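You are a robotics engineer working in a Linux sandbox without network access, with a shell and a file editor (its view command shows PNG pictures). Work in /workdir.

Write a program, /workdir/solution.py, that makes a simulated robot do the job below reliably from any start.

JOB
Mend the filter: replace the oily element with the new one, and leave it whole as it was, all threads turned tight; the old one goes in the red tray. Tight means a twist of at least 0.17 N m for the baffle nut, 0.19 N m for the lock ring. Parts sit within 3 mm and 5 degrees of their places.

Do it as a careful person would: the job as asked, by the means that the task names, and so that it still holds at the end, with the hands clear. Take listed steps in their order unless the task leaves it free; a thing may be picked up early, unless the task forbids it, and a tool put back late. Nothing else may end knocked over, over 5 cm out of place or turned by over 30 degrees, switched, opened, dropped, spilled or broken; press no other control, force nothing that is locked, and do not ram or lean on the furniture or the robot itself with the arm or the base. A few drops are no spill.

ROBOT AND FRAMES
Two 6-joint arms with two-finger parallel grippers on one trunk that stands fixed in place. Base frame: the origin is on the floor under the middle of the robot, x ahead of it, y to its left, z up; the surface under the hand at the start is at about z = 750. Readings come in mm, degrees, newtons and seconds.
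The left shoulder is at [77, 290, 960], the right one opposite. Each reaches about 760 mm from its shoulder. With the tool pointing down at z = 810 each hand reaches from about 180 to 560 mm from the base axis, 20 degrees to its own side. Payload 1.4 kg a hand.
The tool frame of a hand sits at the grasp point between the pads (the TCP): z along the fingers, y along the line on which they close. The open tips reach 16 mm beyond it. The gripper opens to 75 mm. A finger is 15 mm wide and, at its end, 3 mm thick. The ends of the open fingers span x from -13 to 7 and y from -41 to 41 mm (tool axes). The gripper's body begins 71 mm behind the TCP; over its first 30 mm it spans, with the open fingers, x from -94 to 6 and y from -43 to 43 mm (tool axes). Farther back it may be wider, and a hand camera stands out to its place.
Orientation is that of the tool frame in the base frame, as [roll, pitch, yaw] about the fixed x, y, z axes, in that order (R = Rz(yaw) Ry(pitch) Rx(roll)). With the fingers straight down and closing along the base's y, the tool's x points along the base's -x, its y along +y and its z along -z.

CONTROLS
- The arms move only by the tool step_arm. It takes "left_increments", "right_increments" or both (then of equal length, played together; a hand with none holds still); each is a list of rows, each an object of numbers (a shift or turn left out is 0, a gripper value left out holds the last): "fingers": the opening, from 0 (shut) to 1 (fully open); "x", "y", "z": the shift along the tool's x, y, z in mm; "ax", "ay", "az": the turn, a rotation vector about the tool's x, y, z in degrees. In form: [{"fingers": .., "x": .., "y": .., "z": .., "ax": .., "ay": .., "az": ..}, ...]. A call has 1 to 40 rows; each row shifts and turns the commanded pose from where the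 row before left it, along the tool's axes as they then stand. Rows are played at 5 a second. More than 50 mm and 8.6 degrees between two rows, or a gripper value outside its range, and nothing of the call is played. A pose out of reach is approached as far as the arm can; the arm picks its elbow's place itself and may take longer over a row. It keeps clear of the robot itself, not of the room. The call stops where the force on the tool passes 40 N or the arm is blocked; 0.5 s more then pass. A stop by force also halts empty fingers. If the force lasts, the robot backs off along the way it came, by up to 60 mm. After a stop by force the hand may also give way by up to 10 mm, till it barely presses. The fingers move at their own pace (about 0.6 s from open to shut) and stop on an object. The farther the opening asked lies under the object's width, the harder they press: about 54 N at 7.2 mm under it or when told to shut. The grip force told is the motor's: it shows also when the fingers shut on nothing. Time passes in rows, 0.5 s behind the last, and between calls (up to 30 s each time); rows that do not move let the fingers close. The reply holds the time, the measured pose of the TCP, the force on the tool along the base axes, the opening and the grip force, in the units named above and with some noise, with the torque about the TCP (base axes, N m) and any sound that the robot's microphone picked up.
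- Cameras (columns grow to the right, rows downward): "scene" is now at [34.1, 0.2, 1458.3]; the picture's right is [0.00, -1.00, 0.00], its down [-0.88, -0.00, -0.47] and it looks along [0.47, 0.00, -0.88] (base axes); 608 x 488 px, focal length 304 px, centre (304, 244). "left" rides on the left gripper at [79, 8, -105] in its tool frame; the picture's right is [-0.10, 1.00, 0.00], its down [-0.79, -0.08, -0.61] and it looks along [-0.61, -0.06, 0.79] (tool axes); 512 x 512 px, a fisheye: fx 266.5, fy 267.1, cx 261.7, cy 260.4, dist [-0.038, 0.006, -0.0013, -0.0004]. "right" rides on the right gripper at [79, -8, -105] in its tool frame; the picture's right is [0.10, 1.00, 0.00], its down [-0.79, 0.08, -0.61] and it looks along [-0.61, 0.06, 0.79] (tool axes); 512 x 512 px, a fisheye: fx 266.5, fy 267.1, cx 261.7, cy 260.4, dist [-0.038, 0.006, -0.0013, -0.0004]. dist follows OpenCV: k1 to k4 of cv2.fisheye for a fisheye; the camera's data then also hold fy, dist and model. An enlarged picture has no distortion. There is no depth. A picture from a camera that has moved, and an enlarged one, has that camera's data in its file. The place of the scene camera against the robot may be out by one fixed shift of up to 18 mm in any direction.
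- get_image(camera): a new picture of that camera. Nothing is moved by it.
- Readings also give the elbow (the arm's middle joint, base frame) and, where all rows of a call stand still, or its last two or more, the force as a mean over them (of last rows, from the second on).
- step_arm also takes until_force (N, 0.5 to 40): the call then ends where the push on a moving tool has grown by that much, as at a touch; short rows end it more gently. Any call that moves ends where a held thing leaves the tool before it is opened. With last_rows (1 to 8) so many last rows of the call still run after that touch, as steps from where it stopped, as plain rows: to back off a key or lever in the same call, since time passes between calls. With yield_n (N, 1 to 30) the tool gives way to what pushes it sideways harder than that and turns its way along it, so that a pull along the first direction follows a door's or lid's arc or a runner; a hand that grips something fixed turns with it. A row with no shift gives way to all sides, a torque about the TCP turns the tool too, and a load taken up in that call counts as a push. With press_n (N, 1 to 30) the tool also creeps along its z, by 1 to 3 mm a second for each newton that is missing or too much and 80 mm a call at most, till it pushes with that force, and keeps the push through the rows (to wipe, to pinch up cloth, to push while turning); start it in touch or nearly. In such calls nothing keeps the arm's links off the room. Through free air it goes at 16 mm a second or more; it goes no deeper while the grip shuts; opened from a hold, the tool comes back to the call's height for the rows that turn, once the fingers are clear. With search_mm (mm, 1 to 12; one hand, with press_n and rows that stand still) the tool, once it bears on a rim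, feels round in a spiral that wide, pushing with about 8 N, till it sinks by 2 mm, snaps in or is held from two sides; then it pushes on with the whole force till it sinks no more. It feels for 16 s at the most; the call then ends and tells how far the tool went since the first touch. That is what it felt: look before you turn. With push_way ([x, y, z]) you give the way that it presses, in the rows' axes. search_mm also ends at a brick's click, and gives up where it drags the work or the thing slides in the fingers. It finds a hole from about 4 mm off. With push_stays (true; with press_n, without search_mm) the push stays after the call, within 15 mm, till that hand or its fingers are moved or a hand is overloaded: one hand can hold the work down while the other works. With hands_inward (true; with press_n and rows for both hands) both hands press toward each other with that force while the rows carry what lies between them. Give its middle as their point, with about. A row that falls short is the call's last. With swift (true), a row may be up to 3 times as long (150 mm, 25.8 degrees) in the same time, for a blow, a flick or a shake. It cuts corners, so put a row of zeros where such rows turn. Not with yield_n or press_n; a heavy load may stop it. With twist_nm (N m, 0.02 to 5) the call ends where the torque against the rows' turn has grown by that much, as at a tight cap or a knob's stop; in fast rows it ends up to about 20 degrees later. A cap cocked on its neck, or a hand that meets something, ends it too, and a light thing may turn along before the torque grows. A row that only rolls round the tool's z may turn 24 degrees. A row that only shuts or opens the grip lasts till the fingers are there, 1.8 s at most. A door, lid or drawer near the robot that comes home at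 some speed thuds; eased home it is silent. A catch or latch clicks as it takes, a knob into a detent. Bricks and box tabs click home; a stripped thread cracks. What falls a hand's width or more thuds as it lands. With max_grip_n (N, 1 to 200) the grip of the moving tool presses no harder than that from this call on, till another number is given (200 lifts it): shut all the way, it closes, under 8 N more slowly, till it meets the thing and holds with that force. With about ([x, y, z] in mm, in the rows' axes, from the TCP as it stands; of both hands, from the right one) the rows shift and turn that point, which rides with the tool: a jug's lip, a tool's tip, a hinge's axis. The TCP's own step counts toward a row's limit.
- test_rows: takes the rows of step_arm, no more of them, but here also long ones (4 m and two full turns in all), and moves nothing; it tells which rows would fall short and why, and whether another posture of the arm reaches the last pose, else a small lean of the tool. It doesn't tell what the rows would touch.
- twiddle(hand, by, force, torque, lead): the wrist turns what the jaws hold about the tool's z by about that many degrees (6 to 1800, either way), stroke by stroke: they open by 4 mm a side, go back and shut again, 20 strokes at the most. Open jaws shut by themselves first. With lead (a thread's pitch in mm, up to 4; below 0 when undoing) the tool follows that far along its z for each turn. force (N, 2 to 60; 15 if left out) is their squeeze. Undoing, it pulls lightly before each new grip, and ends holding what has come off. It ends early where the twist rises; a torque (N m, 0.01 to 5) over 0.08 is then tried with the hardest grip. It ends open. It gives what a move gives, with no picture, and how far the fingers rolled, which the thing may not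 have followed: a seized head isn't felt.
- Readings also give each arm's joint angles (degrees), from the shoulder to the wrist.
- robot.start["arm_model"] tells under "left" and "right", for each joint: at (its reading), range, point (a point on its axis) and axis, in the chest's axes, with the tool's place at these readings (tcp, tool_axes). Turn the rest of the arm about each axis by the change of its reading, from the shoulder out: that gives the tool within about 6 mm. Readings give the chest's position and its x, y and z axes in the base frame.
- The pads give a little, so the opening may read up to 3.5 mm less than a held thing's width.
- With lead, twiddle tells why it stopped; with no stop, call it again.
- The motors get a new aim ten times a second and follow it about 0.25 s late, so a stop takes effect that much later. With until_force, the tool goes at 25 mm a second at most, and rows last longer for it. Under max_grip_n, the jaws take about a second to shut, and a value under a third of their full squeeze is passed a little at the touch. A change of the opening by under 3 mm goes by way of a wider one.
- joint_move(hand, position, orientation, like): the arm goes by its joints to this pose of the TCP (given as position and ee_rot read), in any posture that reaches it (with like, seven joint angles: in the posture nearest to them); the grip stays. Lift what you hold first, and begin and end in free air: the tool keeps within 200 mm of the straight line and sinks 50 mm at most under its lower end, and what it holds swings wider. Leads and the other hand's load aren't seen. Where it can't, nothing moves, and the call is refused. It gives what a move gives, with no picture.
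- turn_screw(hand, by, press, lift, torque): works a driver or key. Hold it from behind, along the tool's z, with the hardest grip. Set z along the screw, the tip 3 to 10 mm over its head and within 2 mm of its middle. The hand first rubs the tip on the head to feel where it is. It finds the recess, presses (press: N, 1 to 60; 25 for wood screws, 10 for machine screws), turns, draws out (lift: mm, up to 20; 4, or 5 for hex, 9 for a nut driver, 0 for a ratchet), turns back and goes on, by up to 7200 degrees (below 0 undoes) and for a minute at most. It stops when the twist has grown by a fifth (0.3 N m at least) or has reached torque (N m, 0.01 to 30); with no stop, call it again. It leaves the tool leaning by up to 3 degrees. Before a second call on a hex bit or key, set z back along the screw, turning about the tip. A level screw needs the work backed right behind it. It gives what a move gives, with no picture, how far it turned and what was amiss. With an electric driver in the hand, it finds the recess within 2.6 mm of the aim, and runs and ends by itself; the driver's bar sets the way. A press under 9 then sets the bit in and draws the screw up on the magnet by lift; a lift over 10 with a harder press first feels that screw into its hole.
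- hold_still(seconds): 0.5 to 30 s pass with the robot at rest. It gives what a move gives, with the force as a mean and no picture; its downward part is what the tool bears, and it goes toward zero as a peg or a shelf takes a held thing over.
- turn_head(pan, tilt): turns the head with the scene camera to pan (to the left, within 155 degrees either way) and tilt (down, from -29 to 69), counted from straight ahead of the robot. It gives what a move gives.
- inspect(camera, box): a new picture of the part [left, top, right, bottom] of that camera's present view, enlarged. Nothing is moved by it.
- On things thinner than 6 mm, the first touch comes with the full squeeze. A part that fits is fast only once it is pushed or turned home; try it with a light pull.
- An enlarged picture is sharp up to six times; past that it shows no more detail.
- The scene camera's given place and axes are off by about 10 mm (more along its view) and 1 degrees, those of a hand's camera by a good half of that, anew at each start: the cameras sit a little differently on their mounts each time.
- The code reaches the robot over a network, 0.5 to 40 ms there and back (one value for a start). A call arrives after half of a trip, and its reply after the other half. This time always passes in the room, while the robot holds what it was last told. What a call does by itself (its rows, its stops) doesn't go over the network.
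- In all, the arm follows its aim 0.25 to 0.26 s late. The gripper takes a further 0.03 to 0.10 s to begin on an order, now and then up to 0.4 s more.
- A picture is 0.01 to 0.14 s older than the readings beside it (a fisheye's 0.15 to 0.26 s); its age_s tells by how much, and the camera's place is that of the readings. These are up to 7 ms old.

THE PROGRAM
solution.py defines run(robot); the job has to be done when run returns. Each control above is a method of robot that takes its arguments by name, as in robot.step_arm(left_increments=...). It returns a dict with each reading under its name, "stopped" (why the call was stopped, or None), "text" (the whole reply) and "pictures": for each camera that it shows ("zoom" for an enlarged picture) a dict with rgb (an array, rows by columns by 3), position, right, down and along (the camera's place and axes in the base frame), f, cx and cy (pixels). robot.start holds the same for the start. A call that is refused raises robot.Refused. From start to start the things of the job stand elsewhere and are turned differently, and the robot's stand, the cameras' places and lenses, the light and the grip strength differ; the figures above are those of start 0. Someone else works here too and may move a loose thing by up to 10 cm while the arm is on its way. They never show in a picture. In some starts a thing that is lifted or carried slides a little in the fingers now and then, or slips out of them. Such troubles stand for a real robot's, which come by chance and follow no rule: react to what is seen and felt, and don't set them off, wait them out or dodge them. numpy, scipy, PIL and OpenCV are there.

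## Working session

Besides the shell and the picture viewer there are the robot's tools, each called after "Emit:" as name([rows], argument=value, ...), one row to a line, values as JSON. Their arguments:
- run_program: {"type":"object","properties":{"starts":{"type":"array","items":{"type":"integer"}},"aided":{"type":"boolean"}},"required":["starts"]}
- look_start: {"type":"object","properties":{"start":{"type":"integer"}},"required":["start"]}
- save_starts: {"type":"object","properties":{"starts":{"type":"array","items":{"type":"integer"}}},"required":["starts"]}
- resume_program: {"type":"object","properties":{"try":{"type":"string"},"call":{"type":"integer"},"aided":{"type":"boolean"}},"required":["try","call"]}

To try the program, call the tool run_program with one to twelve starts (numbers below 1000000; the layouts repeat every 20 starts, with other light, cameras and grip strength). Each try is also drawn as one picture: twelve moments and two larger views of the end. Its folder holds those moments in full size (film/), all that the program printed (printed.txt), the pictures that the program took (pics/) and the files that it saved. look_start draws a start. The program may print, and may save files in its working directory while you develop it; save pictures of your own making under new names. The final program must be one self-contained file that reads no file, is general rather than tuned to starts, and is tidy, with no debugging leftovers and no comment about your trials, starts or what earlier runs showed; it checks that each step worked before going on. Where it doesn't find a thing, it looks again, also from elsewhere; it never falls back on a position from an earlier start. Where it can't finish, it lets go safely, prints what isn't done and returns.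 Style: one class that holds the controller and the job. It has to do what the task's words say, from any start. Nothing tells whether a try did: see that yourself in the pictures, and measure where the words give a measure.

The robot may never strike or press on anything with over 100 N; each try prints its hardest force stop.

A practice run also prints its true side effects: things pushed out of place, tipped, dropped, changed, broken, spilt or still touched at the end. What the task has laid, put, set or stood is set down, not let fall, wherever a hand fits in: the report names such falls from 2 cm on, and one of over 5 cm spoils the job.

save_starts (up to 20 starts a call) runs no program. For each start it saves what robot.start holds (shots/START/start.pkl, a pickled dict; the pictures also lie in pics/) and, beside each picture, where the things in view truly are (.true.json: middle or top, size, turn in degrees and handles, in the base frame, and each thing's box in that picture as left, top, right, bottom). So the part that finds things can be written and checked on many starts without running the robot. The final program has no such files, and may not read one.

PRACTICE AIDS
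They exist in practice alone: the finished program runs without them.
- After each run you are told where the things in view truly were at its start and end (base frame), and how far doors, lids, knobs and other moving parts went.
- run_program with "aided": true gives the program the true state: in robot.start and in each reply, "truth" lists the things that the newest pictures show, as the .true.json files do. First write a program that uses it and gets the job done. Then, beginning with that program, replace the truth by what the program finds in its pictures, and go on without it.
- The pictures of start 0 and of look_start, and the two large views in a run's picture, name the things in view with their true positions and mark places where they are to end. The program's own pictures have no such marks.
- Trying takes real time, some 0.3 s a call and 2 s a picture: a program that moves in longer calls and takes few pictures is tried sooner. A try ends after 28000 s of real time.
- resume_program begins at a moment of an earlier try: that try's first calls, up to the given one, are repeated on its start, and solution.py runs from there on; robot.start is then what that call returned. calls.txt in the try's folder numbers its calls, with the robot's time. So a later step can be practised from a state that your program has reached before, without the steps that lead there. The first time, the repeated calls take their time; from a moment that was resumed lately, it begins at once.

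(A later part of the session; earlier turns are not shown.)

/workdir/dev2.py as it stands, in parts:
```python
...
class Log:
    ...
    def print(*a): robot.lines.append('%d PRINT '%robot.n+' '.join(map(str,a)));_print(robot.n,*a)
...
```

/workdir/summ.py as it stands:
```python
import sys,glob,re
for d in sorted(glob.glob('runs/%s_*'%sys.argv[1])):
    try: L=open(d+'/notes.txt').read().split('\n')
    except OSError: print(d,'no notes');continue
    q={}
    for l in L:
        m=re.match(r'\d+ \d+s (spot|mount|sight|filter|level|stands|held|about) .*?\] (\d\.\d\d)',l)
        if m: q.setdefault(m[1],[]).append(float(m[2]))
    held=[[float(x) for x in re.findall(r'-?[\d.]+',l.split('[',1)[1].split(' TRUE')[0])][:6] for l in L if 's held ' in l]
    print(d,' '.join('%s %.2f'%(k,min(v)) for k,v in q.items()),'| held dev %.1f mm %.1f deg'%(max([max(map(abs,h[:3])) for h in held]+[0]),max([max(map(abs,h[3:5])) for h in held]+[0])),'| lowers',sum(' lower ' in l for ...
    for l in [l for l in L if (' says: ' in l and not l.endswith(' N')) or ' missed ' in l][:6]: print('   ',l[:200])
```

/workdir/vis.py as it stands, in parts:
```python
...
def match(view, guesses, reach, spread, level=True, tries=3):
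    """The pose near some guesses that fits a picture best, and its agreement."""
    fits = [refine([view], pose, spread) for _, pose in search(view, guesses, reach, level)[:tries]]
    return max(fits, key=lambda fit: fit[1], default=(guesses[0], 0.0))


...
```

Emit:
run_program(starts=[300,301,302,303,304,305,306,307,308,309,310,311])

```text
start 300: the program ran to its end; ended at 1140 s after 546 calls; force stops 0; side effects: none; picture: runs/034_start300/film.png
truly, at the start (base frame, mm): filter head middle [368.0, 60.0, 812.0], turned -80.0 degrees; new element middle [479.0, 135.0, 772.0], turned 27.0 degrees; baffle middle [368.0, 60.0, 849.0], turned -80.0 degrees; filter bowl middle [368.0, 60.0, 843.0], turned -80.0 degrees; bowl guard middle [368.0, 60.0, 838.0], turned -80.0 degrees; baffle nut middle [368.0, 60.0, 859.0], turned -80.0 degrees; lock ring middle [368.0, 60.0, 813.0], turned -80.0 degrees; red tray top [562.0, -158.0, 763.0], turned -46.0 degrees; air filter leaflet middle [564.0, 326.0, 883.0], turned -45.0 degrees; filter kit board middle [445.0, 35.0, 757.0], turned -46.0 degrees; scrap tray middle [562.0, -158.0, 771.0], turned -46.0 degrees
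truly, at the end (base frame, mm): filter head middle [368.0, 60.0, 812.0], turned -80.0 degrees; new element middle [368.0, 60.0, 832.0], turned 10.0 degrees; baffle middle [369.0, 59.0, 849.0], turned -83.0 degrees; filter bowl middle [368.0, 60.0, 843.0], turned -81.0 degrees; bowl guard middle [368.0, 60.0, 838.0], turned -81.0 degrees; baffle nut middle [368.0, 60.0, 859.0], turned 50.0 degrees; lock ring middle [368.0, 60.0, 813.0], turned 139.0 degrees; oily element middle [562.0, -157.0, 776.0], turned -89.0 degrees; red tray top [562.0, -159.0, 763.0], turned -46.0 degrees; air filter leaflet middle [564.0, 326.0, 883.0], turned -45.0 degrees
truly, parts that move: batch press air lever turns from 90 (shut) to 0 (open) degrees: 0 at the start, 0 to 0 on the way, 0 at the end
454 The baffle nut is tight: 0.46 N m at the wrist.
540 The lock ring is tight: 0.47 N m at the wrist.
541 The filter has its new element and is closed tight; the oily one is in the red tray.

start 301: the program ran to its end; ended at 3522 s after 1296 calls; force stops 0; side effects: none; picture: runs/034_start301/film.png
truly, at the start (base frame, mm): filter head middle [366.0, 65.0, 812.0], turned -44.0 degrees; new element middle [364.0, 214.0, 772.0], turned -1.0 degrees; baffle middle [366.0, 65.0, 849.0], turned -44.0 degrees; filter bowl middle [366.0, 65.0, 843.0], turned -44.0 degrees; bowl guard middle [366.0, 65.0, 838.0], turned -44.0 degrees; baffle nut middle [366.0, 65.0, 859.0], turned -44.0 degrees; lock ring middle [366.0, 65.0, 813.0], turned -44.0 degrees; red tray top [549.0, -147.0, 763.0], turned -46.0 degrees; filter kit board middle [432.0, 46.0, 757.0], turned -46.0 degrees; scrap tray middle [549.0, -147.0, 771.0], turned -46.0 degrees; air filter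 leaflet middle [615.0, 304.0, 883.0], turned -45.0 degrees
truly, at the end (base frame, mm): filter head middle [368.0, 64.0, 812.0], turned -44.0 degrees; new element middle [368.0, 63.0, 832.0], turned -30.0 degrees; baffle middle [367.0, 64.0, 849.0], turned -66.0 degrees; filter bowl middle [367.0, 63.0, 843.0], turned -44.0 degrees; bowl guard middle [368.0, 64.0, 838.0], turned -44.0 degrees; baffle nut middle [368.0, 64.0, 859.0], turned 57.0 degrees; lock ring middle [368.0, 64.0, 819.0], turned 166.0 degrees; oily element middle [551.0, -144.0, 776.0], turned -52.0 degrees; red tray top [549.0, -147.0, 763.0], turned -46.0 degrees; batch press air lever middle [329.0, 711.0, 794.0], turned to 0.0 degrees (shut 90.0, open 0.0); air filter leaflet middle [615.0, 304.0, 883.0], turned -45.0 degrees
truly, parts that move: batch press air lever turns from 90 (shut) to 0 (open) degrees: 0 at the start, 0 to 0 on the way, 0 at the end
474 The baffle nut is tight: 0.43 N m at the wrist.
779 Trying again: the lock ring does not go down tight.
1035 Trying again: the lock ring does not go down tight.
1291 Stopped: the lock ring does not go down tight. Not done: tighten the lock ring.

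start 302: the program ran to its end; ended at 1108 s after 580 calls; force stops 0; side effects: none; picture: runs/034_start302/film.png
truly, at the start (base frame, mm): filter head middle [310.0, 142.0, 812.0], turned -42.0 degrees; new element middle [209.0, 258.0, 772.0], turned 43.0 degrees; baffle middle [310.0, 142.0, 849.0], turned -42.0 degrees; filter bowl middle [310.0, 142.0, 843.0], turned -42.0 degrees; bowl guard middle [310.0, 142.0, 838.0], turned -42.0 degrees; baffle nut middle [310.0, 142.0, 859.0], turned -42.0 degrees; lock ring middle [310.0, 142.0, 813.0], turned -42.0 degrees; red tray top [448.0, -56.0, 763.0], turned -45.0 degrees; air filter leaflet middle [509.0, 410.0, 883.0], turned -45.0 degrees; scrap tray middle [448.0, -56.0, 771.0], turned -45.0 degrees; filter kit board middle [329.0, 135.0, 757.0], turned -45.0 degrees; piping chart middle [628.0, 572.0, 867.0], turned -45.0 degrees
truly, at the end (base frame, mm): filter head middle [310.0, 142.0, 812.0], turned -43.0 degrees; new element middle [310.0, 142.0, 832.0], turned 1.0 degrees; baffle middle [309.0, 143.0, 849.0], turned -44.0 degrees; filter bowl middle [310.0, 143.0, 843.0], turned -42.0 degrees; bowl guard middle [310.0, 142.0, 838.0], turned -42.0 degrees; baffle nut middle [310.0, 142.0, 859.0], turned 113.0 degrees; lock ring middle [310.0, 142.0, 813.0], turned 174.0 degrees; oily element middle [453.0, -59.0, 776.0], turned 22.0 degrees; red tray top [448.0, -56.0, 763.0], turned -45.0 degrees; air filter leaflet middle [509.0, 410.0, 883.0], turned -45.0 degrees; filter kit board middle [329.0, 135.0, 757.0], turned -45.0 degrees; piping chart middle [628.0, 572.0, 867.0], turned -45.0 degrees
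482 The baffle nut is tight: 0.44 N m at the wrist.
574 The lock ring is tight: 0.44 N m at the wrist.
575 The filter has its new element and is closed tight; the oily one is in the red tray.

start 303: the program ran to its end; ended at 1188 s after 555 calls; force stops 0; side effects: none; picture: runs/034_start303/film.png
truly, at the start (base frame, mm): filter head middle [434.0, 57.0, 812.0], turned -56.0 degrees; new element middle [355.0, 233.0, 772.0], turned -86.0 degrees; filter bowl middle [434.0, 57.0, 843.0], turned -56.0 degrees; bowl guard middle [434.0, 57.0, 838.0], turned -56.0 degrees; baffle nut middle [434.0, 57.0, 859.0], turned -56.0 degrees; lock ring middle [434.0, 57.0, 813.0], turned -56.0 degrees; red tray top [544.0, -79.0, 763.0], turned -45.0 degrees; filter kit board middle [425.0, 112.0, 757.0], turned -45.0 degrees; scrap tray middle [544.0, -79.0, 771.0], turned -45.0 degrees; air filter leaflet middle [617.0, 370.0, 883.0], turned -45.0 degrees
truly, at the end (base frame, mm): filter head middle [435.0, 57.0, 812.0], turned -56.0 degrees; new element middle [435.0, 57.0, 832.0], turned -108.0 degrees; baffle middle [435.0, 58.0, 849.0], turned -56.0 degrees; filter bowl middle [434.0, 58.0, 843.0], turned -56.0 degrees; bowl guard middle [434.0, 57.0, 838.0], turned -57.0 degrees; baffle nut middle [435.0, 57.0, 859.0], turned 121.0 degrees; lock ring middle [435.0, 57.0, 813.0], turned 165.0 degrees; oily element middle [545.0, -74.0, 776.0], turned -50.0 degrees; red tray top [545.0, -79.0, 763.0], turned -45.0 degrees; air filter leaflet middle [617.0, 370.0, 883.0], turned -45.0 degrees; filter kit board middle [425.0, 112.0, 757.0], turned -45.0 degrees
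truly, parts that move: batch press air lever turns from 90 (shut) to 0 (open) degrees: 0 at the start, 0 to 0 on the way, 0 at the end
464 The baffle nut is tight: 0.44 N m at the wrist.
549 The lock ring is tight: 0.43 N m at the wrist.
550 The filter has its new element and is closed tight; the oily one is in the red tray.

start 304: the program ran to its end; ended at 1211 s after 566 calls; force stops 0; side effects: none; picture: runs/034_start304/film.png
truly, at the start (base frame, mm): filter head middle [440.0, 68.0, 812.0], turned -52.0 degrees; new element middle [434.0, 261.0, 772.0], turned -135.0 degrees; baffle middle [440.0, 68.0, 849.0], turned -52.0 degrees; filter bowl middle [440.0, 68.0, 843.0], turned -52.0 degrees; bowl guard middle [440.0, 68.0, 838.0], turned -52.0 degrees; baffle nut middle [440.0, 68.0, 859.0], turned -52.0 degrees; lock ring middle [440.0, 68.0, 813.0], turned -52.0 degrees; red tray top [587.0, -91.0, 763.0], turned -44.0 degrees; filter kit board middle [464.0, 99.0, 757.0], turned -44.0 degrees; scrap tray middle [587.0, -91.0, 771.0], turned -44.0 degrees; air filter leaflet middle [650.0, 339.0, 883.0], turned -45.0 degrees
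truly, at the end (base frame, mm): filter head middle [440.0, 68.0, 812.0], turned -52.0 degrees; new element middle [440.0, 68.0, 832.0], turned -163.0 degrees; baffle middle [440.0, 67.0, 849.0], turned -50.0 degrees; filter bowl middle [440.0, 68.0, 843.0], turned -52.0 degrees; bowl guard middle [440.0, 68.0, 838.0], turned -52.0 degrees; baffle nut middle [440.0, 68.0, 859.0], turned 111.0 degrees; lock ring middle [440.0, 68.0, 813.0], turned 160.0 degrees; oily element middle [589.0, -84.0, 776.0], turned -49.0 degrees; red tray top [587.0, -91.0, 763.0], turned -44.0 degrees; batch press air lever middle [365.0, 746.0, 794.0], turned to 0.0 degrees (shut 90.0, open 0.0); air filter leaflet middle [650.0, 339.0, 883.0], turned -45.0 degrees; filter kit board middle [465.0, 99.0, 757.0], turned -44.0 degrees; batch press trigger middle [28.0, 697.0, 785.0], slid to -0.0 (shut 0.0, open 3.0)
truly, parts that move: batch press trigger slides from 0 (shut) to 3 (open) mm: -0 at the start, -0 to -0 on the way, -0 at the end; batch press air lever turns from 90 (shut) to 0 (open) degrees: 0 at the start, 0 to 0 on the way, 0 at the end
467 The baffle nut is tight: 0.43 N m at the wrist.
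560 The lock ring is tight: 0.53 N m at the wrist.
561 The filter has its new element and is closed tight; the oily one is in the red tray.

start 305: the program ran to its end; ended at 1170 s after 575 calls; force stops 0; side effects: none; picture: runs/034_start305/film.png
truly, at the start (base frame, mm): filter head middle [353.0, 146.0, 812.0], turned -54.0 degrees; new element middle [265.0, 288.0, 772.0], turned 54.0 degrees; baffle middle [353.0, 146.0, 849.0], turned -54.0 degrees; filter bowl middle [353.0, 146.0, 843.0], turned -54.0 degrees; bowl guard middle [353.0, 146.0, 838.0], turned -54.0 degrees; baffle nut middle [353.0, 146.0, 859.0], turned -54.0 degrees; lock ring middle [353.0, 146.0, 813.0], turned -54.0 degrees; red tray top [522.0, -96.0, 763.0], turned -43.0 degrees; filter kit board middle [397.0, 92.0, 757.0], turned -43.0 degrees; air filter leaflet middle [580.0, 339.0, 883.0], turned -45.0 degrees; scrap tray middle [522.0, -96.0, 771.0], turned -43.0 degrees
truly, at the end (base frame, mm): filter head middle [353.0, 146.0, 812.0], turned -54.0 degrees; new element middle [353.0, 146.0, 832.0], turned 29.0 degrees; baffle middle [352.0, 146.0, 849.0], turned -54.0 degrees; filter bowl middle [353.0, 147.0, 843.0], turned -55.0 degrees; bowl guard middle [353.0, 147.0, 838.0], turned -55.0 degrees; baffle nut middle [353.0, 146.0, 859.0], turned 118.0 degrees; lock ring middle [353.0, 146.0, 813.0], turned 163.0 degrees; oily element middle [523.0, -93.0, 776.0], turned -62.0 degrees; red tray top [522.0, -96.0, 763.0], turned -43.0 degrees; air filter leaflet middle [580.0, 339.0, 883.0], turned -45.0 degrees; batch press air lever middle [294.0, 746.0, 794.0], turned to 0.0 degrees (shut 90.0, open 0.0); filter kit board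 middle [397.0, 92.0, 757.0], turned -43.0 degrees
truly, parts that move: batch press air lever turns from 90 (shut) to 0 (open) degrees: 0 at the start, 0 to 0 on the way, 0 at the end
482 The baffle nut is tight: 0.45 N m at the wrist.
569 The lock ring is tight: 0.43 N m at the wrist.
570 The filter has its new element and is closed tight; the oily one is in the red tray.

start 306: the program ran to its end; ended at 1188 s after 564 calls; force stops 0; side effects: none; picture: runs/034_start306/film.png
truly, at the start (base frame, mm): filter head middle [445.0, 95.0, 812.0], turned -13.0 degrees; new element middle [395.0, 264.0, 772.0], turned -36.0 degrees; filter bowl middle [445.0, 95.0, 843.0], turned -13.0 degrees; bowl guard middle [445.0, 95.0, 838.0], turned -13.0 degrees; lock ring middle [445.0, 95.0, 813.0], turned -13.0 degrees; red tray top [545.0, -49.0, 763.0], turned -45.0 degrees; filter kit board middle [424.0, 141.0, 757.0], turned -45.0 degrees; air filter leaflet middle [565.0, 400.0, 883.0], turned -44.0 degrees; scrap tray middle [545.0, -49.0, 771.0], turned -45.0 degrees
truly, at the end (base frame, mm): filter head middle [446.0, 95.0, 812.0], turned -13.0 degrees; new element middle [446.0, 95.0, 832.0], turned -58.0 degrees; baffle middle [446.0, 95.0, 849.0], turned -14.0 degrees; filter bowl middle [446.0, 95.0, 843.0], turned -14.0 degrees; bowl guard middle [446.0, 95.0, 838.0], turned -16.0 degrees; baffle nut middle [446.0, 95.0, 859.0], turned 152.0 degrees; lock ring middle [446.0, 95.0, 813.0], turned -156.0 degrees; oily element middle [550.0, -49.0, 776.0], turned 5.0 degrees; red tray top [545.0, -49.0, 763.0], turned -45.0 degrees; air filter leaflet middle [565.0, 400.0, 883.0], turned -44.0 degrees; filter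 kit board middle [424.0, 141.0, 757.0], turned -45.0 degrees
468 The baffle nut is tight: 0.45 N m at the wrist.
558 The lock ring is tight: 0.42 N m at the wrist.
559 The filter has its new element and is closed tight; the oily one is in the red tray.

start 307: the program ran to its end; ended at 1154 s after 528 calls; force stops 0; side effects: none; picture: runs/034_start307/film.png
truly, at the start (base frame, mm): filter head middle [409.0, -25.0, 812.0], turned -64.0 degrees; new element middle [316.0, 165.0, 772.0], turned 15.0 degrees; filter bowl middle [409.0, -25.0, 843.0], turned -64.0 degrees; bowl guard middle [409.0, -25.0, 838.0], turned -64.0 degrees; baffle nut middle [409.0, -25.0, 859.0], turned -64.0 degrees; lock ring middle [409.0, -25.0, 813.0], turned -64.0 degrees; red tray top [550.0, -205.0, 763.0], turned -45.0 degrees; filter kit board middle [430.0, -14.0, 757.0], turned -45.0 degrees; scrap tray middle [550.0, -205.0, 771.0], turned -45.0 degrees; air filter leaflet middle [544.0, 304.0, 883.0], turned -45.0 degrees
truly, at the end (base frame, mm): filter head middle [409.0, -25.0, 812.0], turned -64.0 degrees; new element middle [409.0, -24.0, 832.0], turned -8.0 degrees; baffle middle [408.0, -25.0, 849.0], turned -66.0 degrees; filter bowl middle [409.0, -25.0, 843.0], turned -64.0 degrees; bowl guard middle [409.0, -25.0, 838.0], turned -64.0 degrees; baffle nut middle [409.0, -25.0, 859.0], turned 123.0 degrees; lock ring middle [409.0, -25.0, 813.0], turned 152.0 degrees; oily element middle [554.0, -202.0, 776.0], turned -68.0 degrees; red tray top [551.0, -205.0, 763.0], turned -45.0 degrees; air filter leaflet middle [544.0, 304.0, 883.0], turned -45.0 degrees; batch press air lever middle [258.0, 711.0, 794.0], turned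 to 0.0 degrees (shut 90.0, open 0.0); scrap tray middle [551.0, -205.0, 771.0], turned -45.0 degrees; piping chart middle [664.0, 466.0, 867.0], turned -45.0 degrees
truly, parts that move: batch press air lever turns from 90 (shut) to 0 (open) degrees: 0 at the start, 0 to 0 on the way, 0 at the end
431 The baffle nut is tight: 0.46 N m at the wrist.
522 The lock ring is tight: 0.42 N m at the wrist.
523 The filter has its new element and is closed tight; the oily one is in the red tray.

start 308: the program ran to its end; ended at 1171 s after 581 calls; force stops 0; side effects: none; picture: runs/034_start308/film.png
truly, at the start (base frame, mm): filter head middle [373.0, 85.0, 812.0], turned -38.0 degrees; new element middle [258.0, 284.0, 772.0], turned 116.0 degrees; baffle middle [373.0, 85.0, 849.0], turned -38.0 degrees; filter bowl middle [373.0, 85.0, 843.0], turned -38.0 degrees; bowl guard middle [373.0, 85.0, 838.0], turned -38.0 degrees; baffle nut middle [373.0, 85.0, 859.0], turned -38.0 degrees; lock ring middle [373.0, 85.0, 813.0], turned -38.0 degrees; red tray top [505.0, -101.0, 763.0], turned -45.0 degrees; filter kit board middle [384.0, 89.0, 757.0], turned -45.0 degrees; scrap tray middle [505.0, -101.0, 771.0], turned -45.0 degrees; air filter leaflet middle [544.0, 375.0, 883.0], turned -45.0 degrees
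truly, at the end (base frame, mm): filter head middle [374.0, 84.0, 812.0], turned -38.0 degrees; new element middle [374.0, 85.0, 832.0], turned 86.0 degrees; baffle middle [374.0, 85.0, 849.0], turned -38.0 degrees; filter bowl middle [373.0, 85.0, 843.0], turned -39.0 degrees; bowl guard middle [374.0, 85.0, 838.0], turned -38.0 degrees; baffle nut middle [374.0, 84.0, 859.0], turned 148.0 degrees; lock ring middle [374.0, 84.0, 813.0], turned 178.0 degrees; oily element middle [503.0, -99.0, 776.0], turned -31.0 degrees; red tray top [505.0, -101.0, 763.0], turned -45.0 degrees; air filter leaflet middle [544.0, 375.0, 883.0], turned -45.0 degrees; filter kit board middle [384.0, 89.0, 757.0], turned -45.0 degrees; batch press air lever middle [258.0, 782.0, 794.0], turned to 0.0 degrees (shut 90.0, open 0.0)
truly, parts that move: batch press air lever turns from 90 (shut) to 0 (open) degrees: 0 at the start, 0 to 0 on the way, 0 at the end
348 Trying again: the baffle nut is not where it was.
489 The baffle nut is tight: 0.44 N m at the wrist.
575 The lock ring is tight: 0.44 N m at the wrist.
576 The filter has its new element and is closed tight; the oily one is in the red tray.

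start 309: the program ran to its end; ended at 1225 s after 557 calls; force stops 0; side effects: none; picture: runs/034_start309/film.png
truly, at the start (base frame, mm): filter head middle [488.0, 50.0, 812.0], turned 2.0 degrees; new element middle [420.0, 181.0, 772.0], turned 89.0 degrees; filter bowl middle [488.0, 50.0, 843.0], turned 2.0 degrees; bowl guard middle [488.0, 50.0, 838.0], turned 2.0 degrees; baffle nut middle [488.0, 50.0, 859.0], turned 2.0 degrees; lock ring middle [488.0, 50.0, 813.0], turned 2.0 degrees; red tray top [630.0, -161.0, 763.0], turned -45.0 degrees; filter kit board middle [510.0, 30.0, 757.0], turned -45.0 degrees; scrap tray middle [630.0, -161.0, 771.0], turned -45.0 degrees
truly, at the end (base frame, mm): filter head middle [489.0, 50.0, 812.0], turned 2.0 degrees; new element middle [489.0, 50.0, 832.0], turned 77.0 degrees; baffle middle [489.0, 51.0, 849.0], turned 2.0 degrees; filter bowl middle [489.0, 50.0, 843.0], turned 3.0 degrees; bowl guard middle [489.0, 50.0, 838.0], turned 3.0 degrees; baffle nut middle [489.0, 50.0, 859.0], turned 175.0 degrees; lock ring middle [489.0, 50.0, 813.0], turned -147.0 degrees; oily element middle [634.0, -153.0, 776.0], turned 1.0 degrees; red tray top [630.0, -161.0, 763.0], turned -45.0 degrees; batch press air lever middle [400.0, 711.0, 794.0], turned to 0.0 degrees (shut 90.0, open 0.0)
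truly, parts that move: batch press air lever turns from 90 (shut) to 0 (open) degrees: 0 at the start, 0 to 0 on the way, 0 at the end
454 The baffle nut is tight: 0.43 N m at the wrist.
551 The lock ring is tight: 0.45 N m at the wrist.
552 The filter has its new element and is closed tight; the oily one is in the red tray.

start 310: the program ran to its end; ended at 1201 s after 587 calls; force stops 0; side effects: none; picture: runs/034_start310/film.png
truly, at the start (base frame, mm): filter head middle [354.0, 40.0, 812.0], turned -47.0 degrees; new element middle [224.0, 228.0, 772.0], turned 149.0 degrees; baffle middle [354.0, 40.0, 849.0], turned -47.0 degrees; filter bowl middle [354.0, 40.0, 843.0], turned -47.0 degrees; bowl guard middle [354.0, 40.0, 838.0], turned -47.0 degrees; baffle nut middle [354.0, 40.0, 859.0], turned -47.0 degrees; lock ring middle [354.0, 40.0, 813.0], turned -47.0 degrees; red tray top [497.0, -159.0, 763.0], turned -44.0 degrees; filter kit board middle [373.0, 30.0, 757.0], turned -44.0 degrees; scrap tray middle [497.0, -159.0, 771.0], turned -44.0 degrees; air filter leaflet middle [522.0, 288.0, 883.0], turned -46.0 degrees
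truly, at the end (base frame, mm): filter head middle [354.0, 39.0, 812.0], turned -47.0 degrees; new element middle [355.0, 40.0, 832.0], turned 155.0 degrees; baffle middle [355.0, 39.0, 849.0], turned -48.0 degrees; filter bowl middle [354.0, 39.0, 843.0], turned -51.0 degrees; bowl guard middle [354.0, 39.0, 838.0], turned -50.0 degrees; baffle nut middle [354.0, 39.0, 859.0], turned 115.0 degrees; lock ring middle [354.0, 39.0, 813.0], turned 169.0 degrees; oily element middle [495.0, -158.0, 776.0], turned -55.0 degrees; red tray top [497.0, -159.0, 763.0], turned -44.0 degrees; air filter leaflet middle [522.0, 288.0, 883.0], turned -46.0 degrees; batch press air lever middle [258.0, 711.0, 794.0], turned to 0.0 degrees (shut 90.0, open 0.0); scrap tray middle [497.0, -159.0, 771.0], turned -44.0 degrees; piping chart middle [664.0, 466.0, 867.0], turned -45.0 degrees
truly, parts that move: batch press air lever turns from 90 (shut) to 0 (open) degrees: 0 at the start, 0 to 0 on the way, 0 at the end
479 The baffle nut is tight: 0.48 N m at the wrist.
581 The lock ring is tight: 0.46 N m at the wrist.
582 The filter has its new element and is closed tight; the oily one is in the red tray.

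start 311: the program ran to its end; ended at 1126 s after 567 calls; force stops 0; side effects: none; picture: runs/034_start311/film.png
truly, at the start (base frame, mm): filter head middle [372.0, 254.0, 812.0], turned -21.0 degrees; new element middle [202.0, 387.0, 772.0], turned 72.0 degrees; baffle middle [372.0, 254.0, 849.0], turned -21.0 degrees; filter bowl middle [372.0, 254.0, 843.0], turned -21.0 degrees; bowl guard middle [372.0, 254.0, 838.0], turned -21.0 degrees; baffle nut middle [372.0, 254.0, 859.0], turned -21.0 degrees; lock ring middle [372.0, 254.0, 813.0], turned -21.0 degrees; red tray top [483.0, 5.0, 763.0], turned -43.0 degrees; filter kit board middle [357.0, 193.0, 757.0], turned -43.0 degrees; scrap tray middle [483.0, 5.0, 771.0], turned -43.0 degrees; air filter leaflet middle [544.0, 445.0, 883.0], turned -45.0 degrees
truly, at the end (base frame, mm): filter head middle [372.0, 254.0, 812.0], turned -21.0 degrees; new element middle [372.0, 255.0, 832.0], turned 51.0 degrees; baffle middle [371.0, 255.0, 849.0], turned -39.0 degrees; filter bowl middle [371.0, 254.0, 843.0], turned -21.0 degrees; bowl guard middle [372.0, 255.0, 838.0], turned -21.0 degrees; baffle nut middle [372.0, 254.0, 859.0], turned 71.0 degrees; lock ring middle [372.0, 254.0, 813.0], turned -164.0 degrees; oily element middle [489.0, 9.0, 776.0], turned -122.0 degrees; red tray top [483.0, 5.0, 763.0], turned -43.0 degrees; air filter leaflet middle [544.0, 445.0, 883.0], turned -45.0 degrees; filter kit board middle [358.0, 193.0, 757.0], turned -44.0 degrees
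473 The baffle nut is tight: 0.42 N m at the wrist.
561 The lock ring is tight: 0.42 N m at the wrist.
562 The filter has its new element and is closed tight; the oily one is in the red tray.
```

```bash
cd /workdir && python3 summ.py 034 && cat nt.sh && grep -n "STEP" runs/034_start301/notes.txt && awk '$1>=474 && $1<=800' runs/034_start301/notes.txt | cut -c1-200
```

```text
runs/034_start300 spot 0.78 mount 0.92 sight 0.84 filter 0.75 level 0.75 held 0.65 stands 0.76 | held dev 1.3 mm 1.0 deg | lowers 9
runs/034_start301 spot 0.77 mount 0.88 sight 0.79 filter 0.76 level 0.72 held 0.70 stands 0.79 | held dev 2.2 mm 1.9 deg | lowers 8
runs/034_start302 spot 0.78 mount 0.96 sight 0.77 filter 0.75 level 0.77 held 0.61 stands 0.75 | held dev 2.1 mm 1.4 deg | lowers 8
    477 step_arm says: left hand out of reach, approached as far as the arm can: row 1 (row 1: the arm can't take that pose from this posture; short by 0.0 mm and 3.0 degrees)
runs/034_start303 spot 0.74 mount 0.92 sight 0.82 filter 0.74 level 0.60 held 0.69 stands 0.76 | held dev 0.9 mm 2.1 deg | lowers 9
runs/034_start304 spot 0.72 mount 0.93 sight 0.84 filter 0.78 level 0.71 held 0.64 stands 0.78 | held dev 1.0 mm 3.0 deg | lowers 9
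runs/034_start305 spot 0.76 mount 0.94 sight 0.86 filter 0.79 level 0.80 held 0.64 stands 0.82 | held dev 2.6 mm 3.3 deg | lowers 8
runs/034_start306 spot 0.75 mount 0.97 sight 0.83 filter 0.75 level 0.72 held 0.71 stands 0.79 | held dev 2.6 mm 1.3 deg | lowers 8
    477 1018s missed bowl 45.20
runs/034_start307 spot 0.81 mount 0.95 sight 0.88 filter 0.78 level 0.78 held 0.72 stands 0.81 | held dev 7.2 mm 2.1 deg | lowers 9
runs/034_start308 spot 0.76 mount 0.94 sight 0.82 filter 0.78 level 0.75 held 0.63 stands 0.01 about 0.95 | held dev 2.0 mm 2.6 deg | lowers 9
runs/034_start309 spot 0.76 mount 0.89 sight 0.84 filter 0.75 level 0.73 held 0.69 stands 0.80 | held dev 1.2 mm 6.1 deg | lowers 9
runs/034_start310 spot 0.78 mount 0.91 sight 0.83 filter 0.77 level 0.78 held 0.59 stands 0.72 | held dev 1.0 mm 1.6 deg | lowers 11
    486 1003s missed bowl 45.40
runs/034_start311 spot 0.74 mount 0.94 sight 0.87 filter 0.82 level 0.84 held 0.62 stands 0.56 | held dev 0.8 mm 1.4 deg | lowers 8
# nt.sh RUN FROM TO [N]
grep -v -e stroke -e 'stops so far.*N$' runs/$1/notes.txt | awk -v a=$2 -v b=$3 '$1>=a && $1<=b' | cut -c1-190 | head -${4:-30}
1:0 0s STEP find the filter, the tray and the new element
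12:43 63s STEP unscrew the lock ring
25:88 202s STEP take off the bowl with its guard and ring
33:113 253s STEP unscrew the baffle nut
53:186 497s STEP take off the baffle nut
61:210 539s STEP take off the baffle
69:231 571s STEP put the oily element in the red tray
85:286 658s STEP put in the new element
98:315 701s STEP put the baffle back
110:339 736s STEP put the baffle nut back
121:363 773s STEP tighten the baffle nut
143:475 1041s STEP put back the bowl with its guard and ring
159:505 1088s STEP tighten the lock ring
474 1039s filter left [-0.4  0.1 -0.3][ 0.   0.  -0.1] 0.88
474 1039s level baffle nut [ 0.  -0.  93.9][ 0.4 -0.1 -0. ] 0.74
474 PRINT The baffle nut is tight: 0.43 N m at the wrist.
475 1041s STEP put back the bowl with its guard and ring
479 1047s stands bowl [428.5 195.8 760.8][-0.2  0.5 -6.5] 0.80
482 1057s grip bowl [-0.8  1.1 -1. ][-0.3 -0.  -0.1] 40.80
486 1062s held bowl [1.7 0.3 0.2][ 0.9 -0.5  0. ] 0.80
489 1067s filter left [-1.8 -0.7 -0.3][ 0.  0. -0.] 0.88
489 1067s held bowl [-0.1  0.3  0.2][ 0.3 -0.1 -0. ] 0.83
492 1070s filter left [ 0.4  1.4 -0.4][ 0.   0.  -0.1] 0.87
492 1070s held bowl [ 0.  -0.   0.1][-0.  -0.1 -0. ] 0.83
495 1074s filter left [ 0.1 -0.7 -0. ][ 0.   0.  -0.1] 0.87
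495 1074s held bowl [0.  0.  0.1][ 0.  -0.1 -0. ] 0.81
496 1076s lower bowl [ 1.8 -0.3 83.6][  -0.1   -0.2 -165.4] 85 [-0.1, -0.5, 1.6]
497 1078s lower bowl [ 1.5 -0.2 71.7][   0.1   -0.2 -165.4] 73.65 [-0.2, 0.2, 0.7]
498 1080s lower bowl [ 1.8 -0.  59.9][   0.6   -0.1 -165.6] 61.74 [0.5, 0.2, 0.6]
499 1082s lower bowl [ 2.   0.1 54.7][   0.4   -0.1 -165.6] 51.50 [0.2, 0.8, 4.0]
505 1088s filter left [0.8 0.4 0.7][-0.   0.  -0.2] 0.82
505 1088s level bowl [ 0.   0.  54.6][-0.1  0.4  0. ] 0.81
505 1088s STEP tighten the lock ring
509 1092s filter left [-0.  -0.8 -0.2][-0.  0.  0.] 0.82
513 1107s stroke lock ring 0.06 59.70
517 1121s stroke lock ring 0.09 59.30
521 1135s stroke lock ring 0.07 58.70
525 1149s stroke lock ring 0.09 59.50
529 1163s stroke lock ring 0.08 59.20
533 1178s stroke lock ring 0.07 58.80
537 1190s stroke lock ring 0.13 59.50
541 1194s filter left [1.5 0.3 0.5][-0.   0.  -0.1] 0.77
541 1194s level lock ring [ 0.  -0.  45.6][-0.2  0.7  0. ] 0.77
544 1196s filter left [-0.3  0.1  0.1][-0.   0.  -0.2] 0.81
544 1196s level lock ring [ 0.  -0.  45.6][-0.5  0.7  0. ] 0.78
547 1208s stroke lock ring -0.09 59.40
551 1222s stroke lock ring -0.08 58.90
555 1237s stroke lock ring -0.10 59.90
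559 1251s stroke lock ring -0.09 59.30
563 1266s stroke lock ring -0.11 58.80
567 1280s stroke lock ring -0.09 59.20
571 1292s stroke lock ring -0.08 59.20
575 1304s stroke lock ring 0.12 58.80
579 1318s stroke lock ring 0.07 59.40
583 1332s stroke lock ring 0.06 59.10
587 1346s stroke lock ring 0.11 58.90
591 1360s stroke lock ring 0.10 59.40
595 1374s stroke lock ring 0.11 59.10
599 1387s stroke lock ring 0.12 59.20
603 1390s filter left [ 0.1 -0.2 -0. ][-0.   0.  -0.1] 0.77
603 1390s level lock ring [ 0.  -0.  45.5][-0.2  0.7  0. ] 0.73
620 1411s tight lock ring 0.43 -66.50
623 1413s filter left [-0.2 -0.1  0.2][ 0.   0.  -0.1] 0.80
623 1413s level lock ring [ 0.  -0.  45.1][-0.   0.7  0. ] 0.78
626 1424s stroke lock ring -0.07 58.80
630 1438s stroke lock ring -0.09 59.20
634 1453s stroke lock ring -0.10 59.70
638 1468s stroke lock ring -0.08 59.30
642 1482s stroke lock ring -0.07 59.20
646 1497s stroke lock ring -0.07 59.70
650 1511s stroke lock ring -0.05 59.10
654 1522s stroke lock ring -0.07 59.60
658 1535s stroke lock ring 0.10 58.70
662 1549s stroke lock ring 0.08 59.40
666 1563s stroke lock ring 0.08 59.40
670 1577s stroke lock ring 0.06 58.80
674 1591s stroke lock ring 0.09 59.30
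678 1605s stroke lock ring 0.11 59.70
682 1617s stroke lock ring 0.12 58.60
686 1621s filter left [ 0.2  0.3 -0.1][ 0.   0.  -0.1] 0.77
686 1621s level lock ring [ 0.   0.  45.6][-0.4  0.8  0. ] 0.81
689 1624s filter left [-0.3  0.2  0.3][ 0.   0.  -0.2] 0.81
689 1624s level lock ring [ 0.   0.  45.7][-0.4  0.7  0. ] 0.78
692 1635s stroke lock ring -0.10 59.10
696 1650s stroke lock ring -0.07 59.40
700 1664s stroke lock ring -0.08 59.10
704 1678s stroke lock ring -0.11 59.20
708 1692s stroke lock ring -0.10 59.70
712 1706s stroke lock ring -0.09 58.90
716 1718s stroke lock ring -0.09 59.20
720 1729s stroke lock ring 0.11 59.30
724 1744s stroke lock ring 0.03 59.40
728 1758s stroke lock ring 0.07 58.60
732 1772s stroke lock ring 0.08 59.50
736 1786s stroke lock ring 0.11 59.40
740 1800s stroke lock ring 0.07 59.00
744 1812s stroke lock ring 0.10 59.60
748 1816s filter left [-0.1 -0.3 -0.4][-0.   0.  -0.1] 0.77
748 1816s level lock ring [ 0.   0.  45.5][-0.3  0.8  0. ] 0.77
751 1819s filter left [0.1 0.  0.2][ 0.   0.  -0.1] 0.81
751 1819s level lock ring [ 0.   0.  45.5][-0.5  0.7  0. ] 0.78
754 1830s stroke lock ring -0.09 59.50
758 1845s stroke lock ring -0.09 58.70
762 1859s stroke lock ring -0.07 59.50
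766 1873s stroke lock ring -0.12 59.40
770 1887s stroke lock ring -0.07 58.90
774 1901s stroke lock ring -0.08 59.60
778 1914s stroke lock ring -0.07 59.40
779 PRINT Trying again: the lock ring does not go down tight.
786 1925s filter left [-1.7 -0.  -0.6][ 0.   0.  -0.1] 0.84
790 1940s stroke lock ring 0.10 58.90
794 1954s stroke lock ring 0.07 59.30
798 1968s stroke lock ring 0.09 59.70
```

View /workdir/runs/034_start301/film.png

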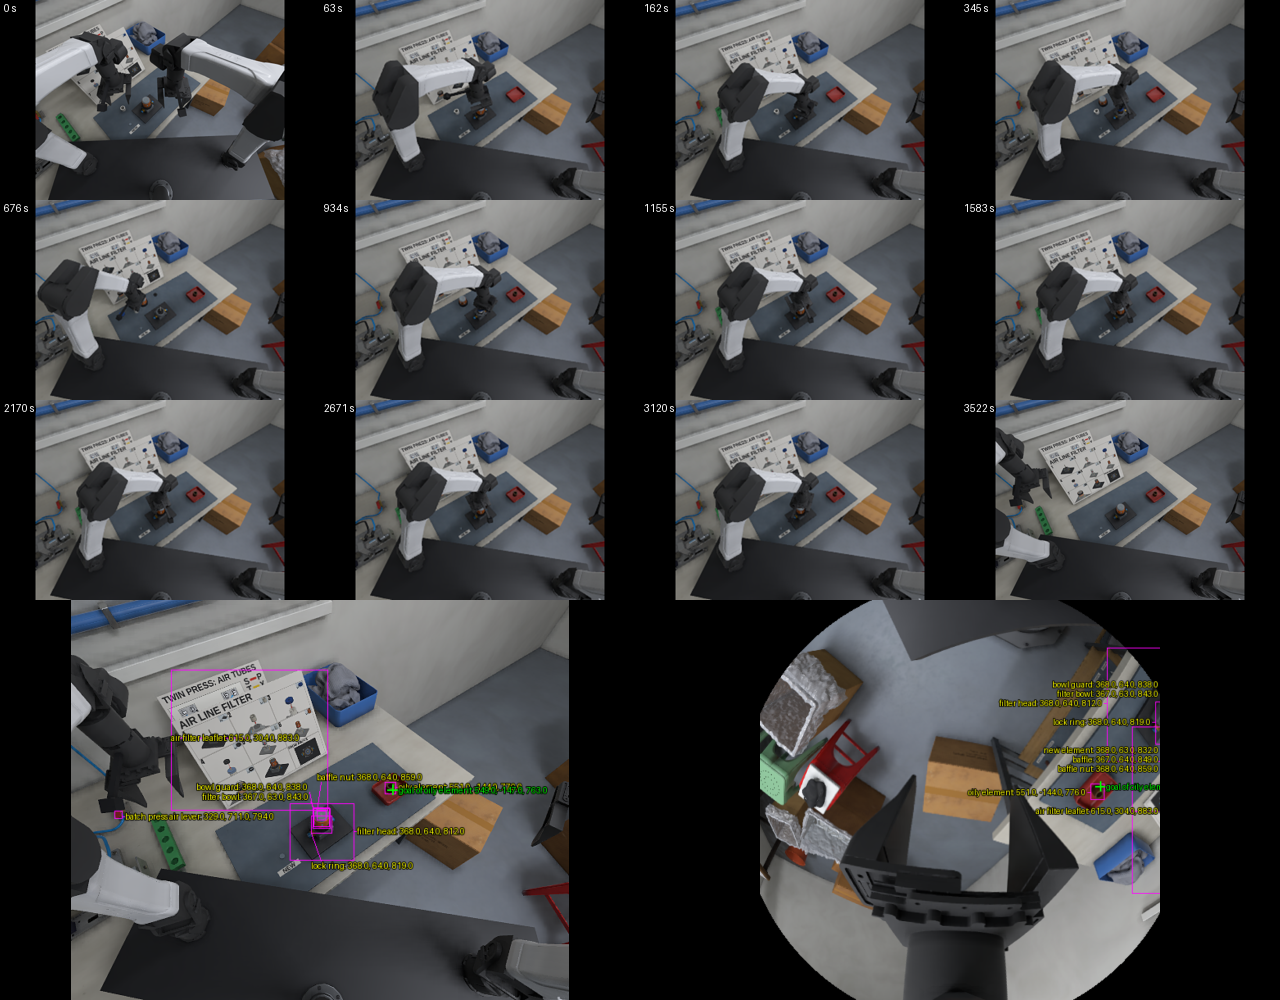

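```bash
cd /workdir && grep -E "level lock ring|tight lock" runs/034_start301/notes.txt | cut -c1-120; python3 - <<'EOF'
import glob,re
for d in sorted(glob.glob('runs/034_*')+glob.glob('runs/030_*')+glob.glob('runs/029_*')+glob.glob('runs/028_*')):
    try:L=open(d+'/notes.txt').read().split('\n')
    except: continue
    out=[]
    for nm,seat in(('lock ring',44),('baffle nut',94)):
        s=''
        for l in L:
            m=re.match(r'\d+ \d+s level %s \[(.*?)\]\[(.*?)\]'%nm,l)
            if m: s+=' %.1f'%(float(m[1].split()[2])-seat)
            m=re.match(r'\d+ \d+s tight %s (\S+) (\S+)'%nm,l)
            if m: s+=' T(%s,%s)'%(m[1],m[2])
        out.append(s[:70])
    print(d[5:],'R',out[0].ljust(40),'N',out[1])
EOF
```

```text
87 198s level lock ring [ 0.   0.1 51. ][-0.5  0.6  0. ] 0.78
541 1194s level lock ring [ 0.  -0.  45.6][-0.2  0.7  0. ] 0.77
544 1196s level lock ring [ 0.  -0.  45.6][-0.5  0.7  0. ] 0.78
603 1390s level lock ring [ 0.  -0.  45.5][-0.2  0.7  0. ] 0.73
620 1411s tight lock ring 0.43 -66.50
623 1413s level lock ring [ 0.  -0.  45.1][-0.   0.7  0. ] 0.78
686 1621s level lock ring [ 0.   0.  45.6][-0.4  0.8  0. ] 0.81
689 1624s level lock ring [ 0.   0.  45.7][-0.4  0.7  0. ] 0.78
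748 1816s level lock ring [ 0.   0.  45.5][-0.3  0.8  0. ] 0.77
751 1819s level lock ring [ 0.   0.  45.5][-0.5  0.7  0. ] 0.78
818 2026s level lock ring [ 0.   0.  45.6][-0.5  0.7  0. ] 0.78
821 2029s level lock ring [ 0.   0.  45.6][-0.1  0.7  0. ] 0.76
880 2220s level lock ring [ 0.   0.  45.6][-0.5  0.7  0. ] 0.77
883 2223s level lock ring [ 0.   0.  45.6][-0.7  0.6  0. ] 0.79
942 2417s level lock ring [ 0.  -0.  45.6][-0.2  0.9  0. ] 0.77
945 2420s level lock ring [ 0.  -0.  45.6][-0.3  0.7  0. ] 0.73
1004 2613s level lock ring [ 0.   0.  45.6][-0.3  0.8  0. ] 0.77
1007 2616s level lock ring [ 0.   0.  45.6][-0.3  0.6  0. ] 0.78
1074 2824s level lock ring [ 0.   0.  45.6][-0.6  0.7  0. ] 0.79
1077 2827s level lock ring [ 0.   0.  45.6][-0.5  0.7  0. ] 0.79
1136 3022s level lock ring [ 0.  -0.  45.7][-0.3  0.7  0. ] 0.76
1139 3025s level lock ring [ 0.  -0.  45.6][-0.2  0.7  0. ] 0.76
1198 3218s level lock ring [ 0.  -0.  45.6][-0.4  0.8  0. ] 0.78
1201 3221s level lock ring [ 0.  -0.  45.6][-0.6  0.6  0. ] 0.77
1260 3413s level lock ring [ 0.   0.  45.5][-0.3  0.6  0. ] 0.78
1263 3416s level lock ring [ 0.   0.  45.6][-0.5  0.6  0. ] 0.80
028_start23 R  7.1 1.1 T(0.43,-73.00) 0.9              N  6.6 6.3 6.0 0.3 T(0.43,-102.00) 0.1
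028_start24 R  7.0 0.5 T(0.42,-73.00) 0.5              N  6.2 6.1 6.1 0.4 T(0.43,-101.50) 0.2
028_start25 R  6.9 0.9 T(0.61,-80.50) 0.5              N  6.1 6.2 6.0 0.3 T(0.44,-104.00) 0.0
028_start26 R  7.0 1.0 T(0.51,-76.00) 0.6              N  6.1 6.0 6.0 0.4 T(0.47,-101.50) 0.2
028_start28 R  7.0 1.1 T(0.43,-75.50) 0.6              N  6.3 6.3 6.0 0.4 T(0.42,-58.00) 0.1
028_start29 R  6.8 0.8 T(0.54,-78.50) 0.4              N  6.2 6.2 6.1 0.3 T(0.44,-99.00) 0.0
028_start31 R  6.8 1.0 T(0.70,-78.50) 0.6              N  6.2 6.2 6.0 0.4 T(0.42,-111.00) 0.2
028_start33 R  6.6 0.7 T(0.42,-70.50) 0.3              N  6.4 6.5 6.1 0.4 T(0.45,-104.00) 0.2
028_start34 R  6.9 1.1 T(0.44,-73.50) 0.7              N  6.4 6.5 6.2 0.5 T(0.53,-53.50) 0.0
028_start37 R  6.8 1.1 T(0.44,-73.50) 0.7              N  7.2 6.7 6.2 1.1 T(0.45,-101.50) 0.8
028_start47 R  6.8 0.8 T(0.67,-78.50) 0.4              N  6.2 6.0 6.2 0.4 T(0.43,-108.50) 0.2
028_start50 R  6.8 0.9 T(0.42,-75.50) 0.6              N  6.1 6.4 6.1 0.4 T(0.43,-104.00) 0.3
029_start100 R  6.9 1.0 T(0.42,-75.50) 0.7              N  5.8 6.0 6.0 0.3 T(0.48,-125.50) 0.0
029_start101 R  7.0                                     N  6.3 6.4
029_start102 R  6.8 1.1 T(0.76,-80.50) 0.6              N  6.1 6.1 6.2 0.4 T(0.49,-118.00) 0.2
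029_start108 R  6.8 0.9 T(0.44,-78.00) 0.5              N  6.3 6.5 6.2 0.5 T(0.42,-63.00) 0.1
029_start109 R  6.4 0.7 T(0.58,-78.50) 0.5              N  6.3 6.3 6.0 0.3 T(0.44,-46.50) -0.2
029_start111 R  6.5 1.0 T(0.43,-73.00) 0.5              N  6.1 6.2 6.1 0.4 T(0.42,-110.50) 0.2
029_start112 R  6.9 1.2 T(0.44,-71.00) 0.7              N  6.0 6.1 6.1 0.5 T(0.43,-104.00) 0.4
029_start113 R  6.3 0.7 T(0.43,-73.50) 0.5              N  6.1 6.1 6.0 0.4 T(0.45,-118.00) 0.1
029_start115 R  6.6 0.8 T(0.55,-78.50) 0.4              N  6.2 6.2 5.9 0.2 T(0.42,-109.00) 0.0
029_start116 R  6.5 0.8 T(0.68,-76.00) 0.6              N  6.3 6.3 6.1 0.2 T(0.43,-106.50) 0.0
029_start118 R  7.0 0.8 T(0.46,-78.00) 0.5              N  6.7 6.6 6.0 0.3 T(0.43,-108.50) 0.0
029_start119 R  6.8 0.7 T(0.60,-76.00) 0.3              N  6.4 6.5 6.0 0.2 T(0.44,-101.50) 0.0
030_start201 R  6.9 1.1 T(0.42,-73.50) 0.7              N  6.0 6.0 6.0 0.4 T(0.45,-137.00) 0.1
030_start202 R  6.7 1.1 T(0.48,-78.00) 0.7              N  6.1 6.1 6.1 0.3 T(0.45,-88.00) 0.2
030_start203 R  6.8 1.2 T(0.42,-70.50) 0.8              N  6.8 6.5 6.1 -0.1 T(0.51,-83.50) -0.2
030_start204 R  6.8 1.4 T(0.43,-73.50) 0.9              N  6.3 6.4 6.0 0.3 T(0.42,-108.50) 0.1
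030_start205 R  6.9 0.9 T(0.42,-71.00) 0.6              N  6.1 6.2 6.1 0.3 T(0.46,-87.50) 0.1
030_start206 R  6.5 1.2 T(0.47,-76.00) 0.7              N  6.3 6.3 5.9 0.6 T(0.45,-12.00) 0.2
030_start207 R  6.5 0.7 T(0.47,-76.00) 0.3              N  5.9 5.8 6.0 0.3 T(0.43,-139.00) 0.0
030_start210 R  6.8 1.0 T(0.73,-78.50) 0.6              N  6.3 6.5 6.1 0.2 T(0.46,-74.00) 0.1
030_start211 R  6.7 0.8 T(0.42,-68.50) 0.6              N  6.1 6.1 6.1 0.3 T(0.42,-75.50) 0.2
030_start214 R  6.9                                     N  6.1 6.1
030_start217 R  6.9                                     N 
030_start219 R  6.3 0.8 T(0.44,-78.00) 0.4              N  6.3 6.5 5.8 0.4 T(0.43,-27.00) 0.1
034_start300 R  6.9 1.0 T(0.47,-71.00) 0.7              N  6.1 6.2 6.0 0.2 T(0.46,-104.00) 0.0
034_start301 R  7.0 1.6 1.6 1.5 T(0.43,-66.50) 1.1 1.6 1.7 1.5 1.5 1.6 1.6 1.6 1.6 1. N  6.3 6.4 6.0 0.2 T(0.43,-56.00) -0.1
034_start302 R  6.5 1.0 T(0.44,-75.50) 0.5              N  6.0 6.0 5.8 0.4 T(0.44,-41.00) 0.1
034_start303 R  7.0 1.1 T(0.43,-68.50) 0.8              N  6.5 6.4 6.1 0.2 T(0.44,-76.50) 0.0
034_start304 R  7.0 1.3 T(0.53,-78.50) 0.8              N  6.4 6.5 6.1 0.2 T(0.43,-83.00) 0.1
034_start305 R  6.7 1.0 T(0.43,-75.50) 0.7              N  6.0 5.9 5.7 0.7 T(0.45,-111.00) 0.1
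034_start306 R  7.0 0.8 T(0.42,-68.50) 0.6              N  6.1 6.1 6.0 0.2 T(0.45,-122.50) 0.0
034_start307 R  6.7 0.5 T(0.42,-76.00) 0.0              N  6.1 6.1 6.1 0.2 T(0.46,-70.50) 0.1
034_start308 R  6.9 1.2 T(0.44,-71.00) 0.7              N  6.4 6.4 5.9 0.5 T(0.44,-24.50) 0.1
034_start309 R  6.8 0.9 T(0.45,-78.00) 0.4              N  6.0 5.8 6.2 0.1 T(0.43,-69.00) 0.1
034_start310 R  6.8 1.3 T(0.46,-78.50) 0.8              N  6.2 6.2 5.9 0.4 T(0.48,-29.50) 0.1
034_start311 R  6.9 0.9 T(0.42,-76.00) 0.6              N  6.0 6.0 6.2 0.3 T(0.42,-12.00) 0.0
```

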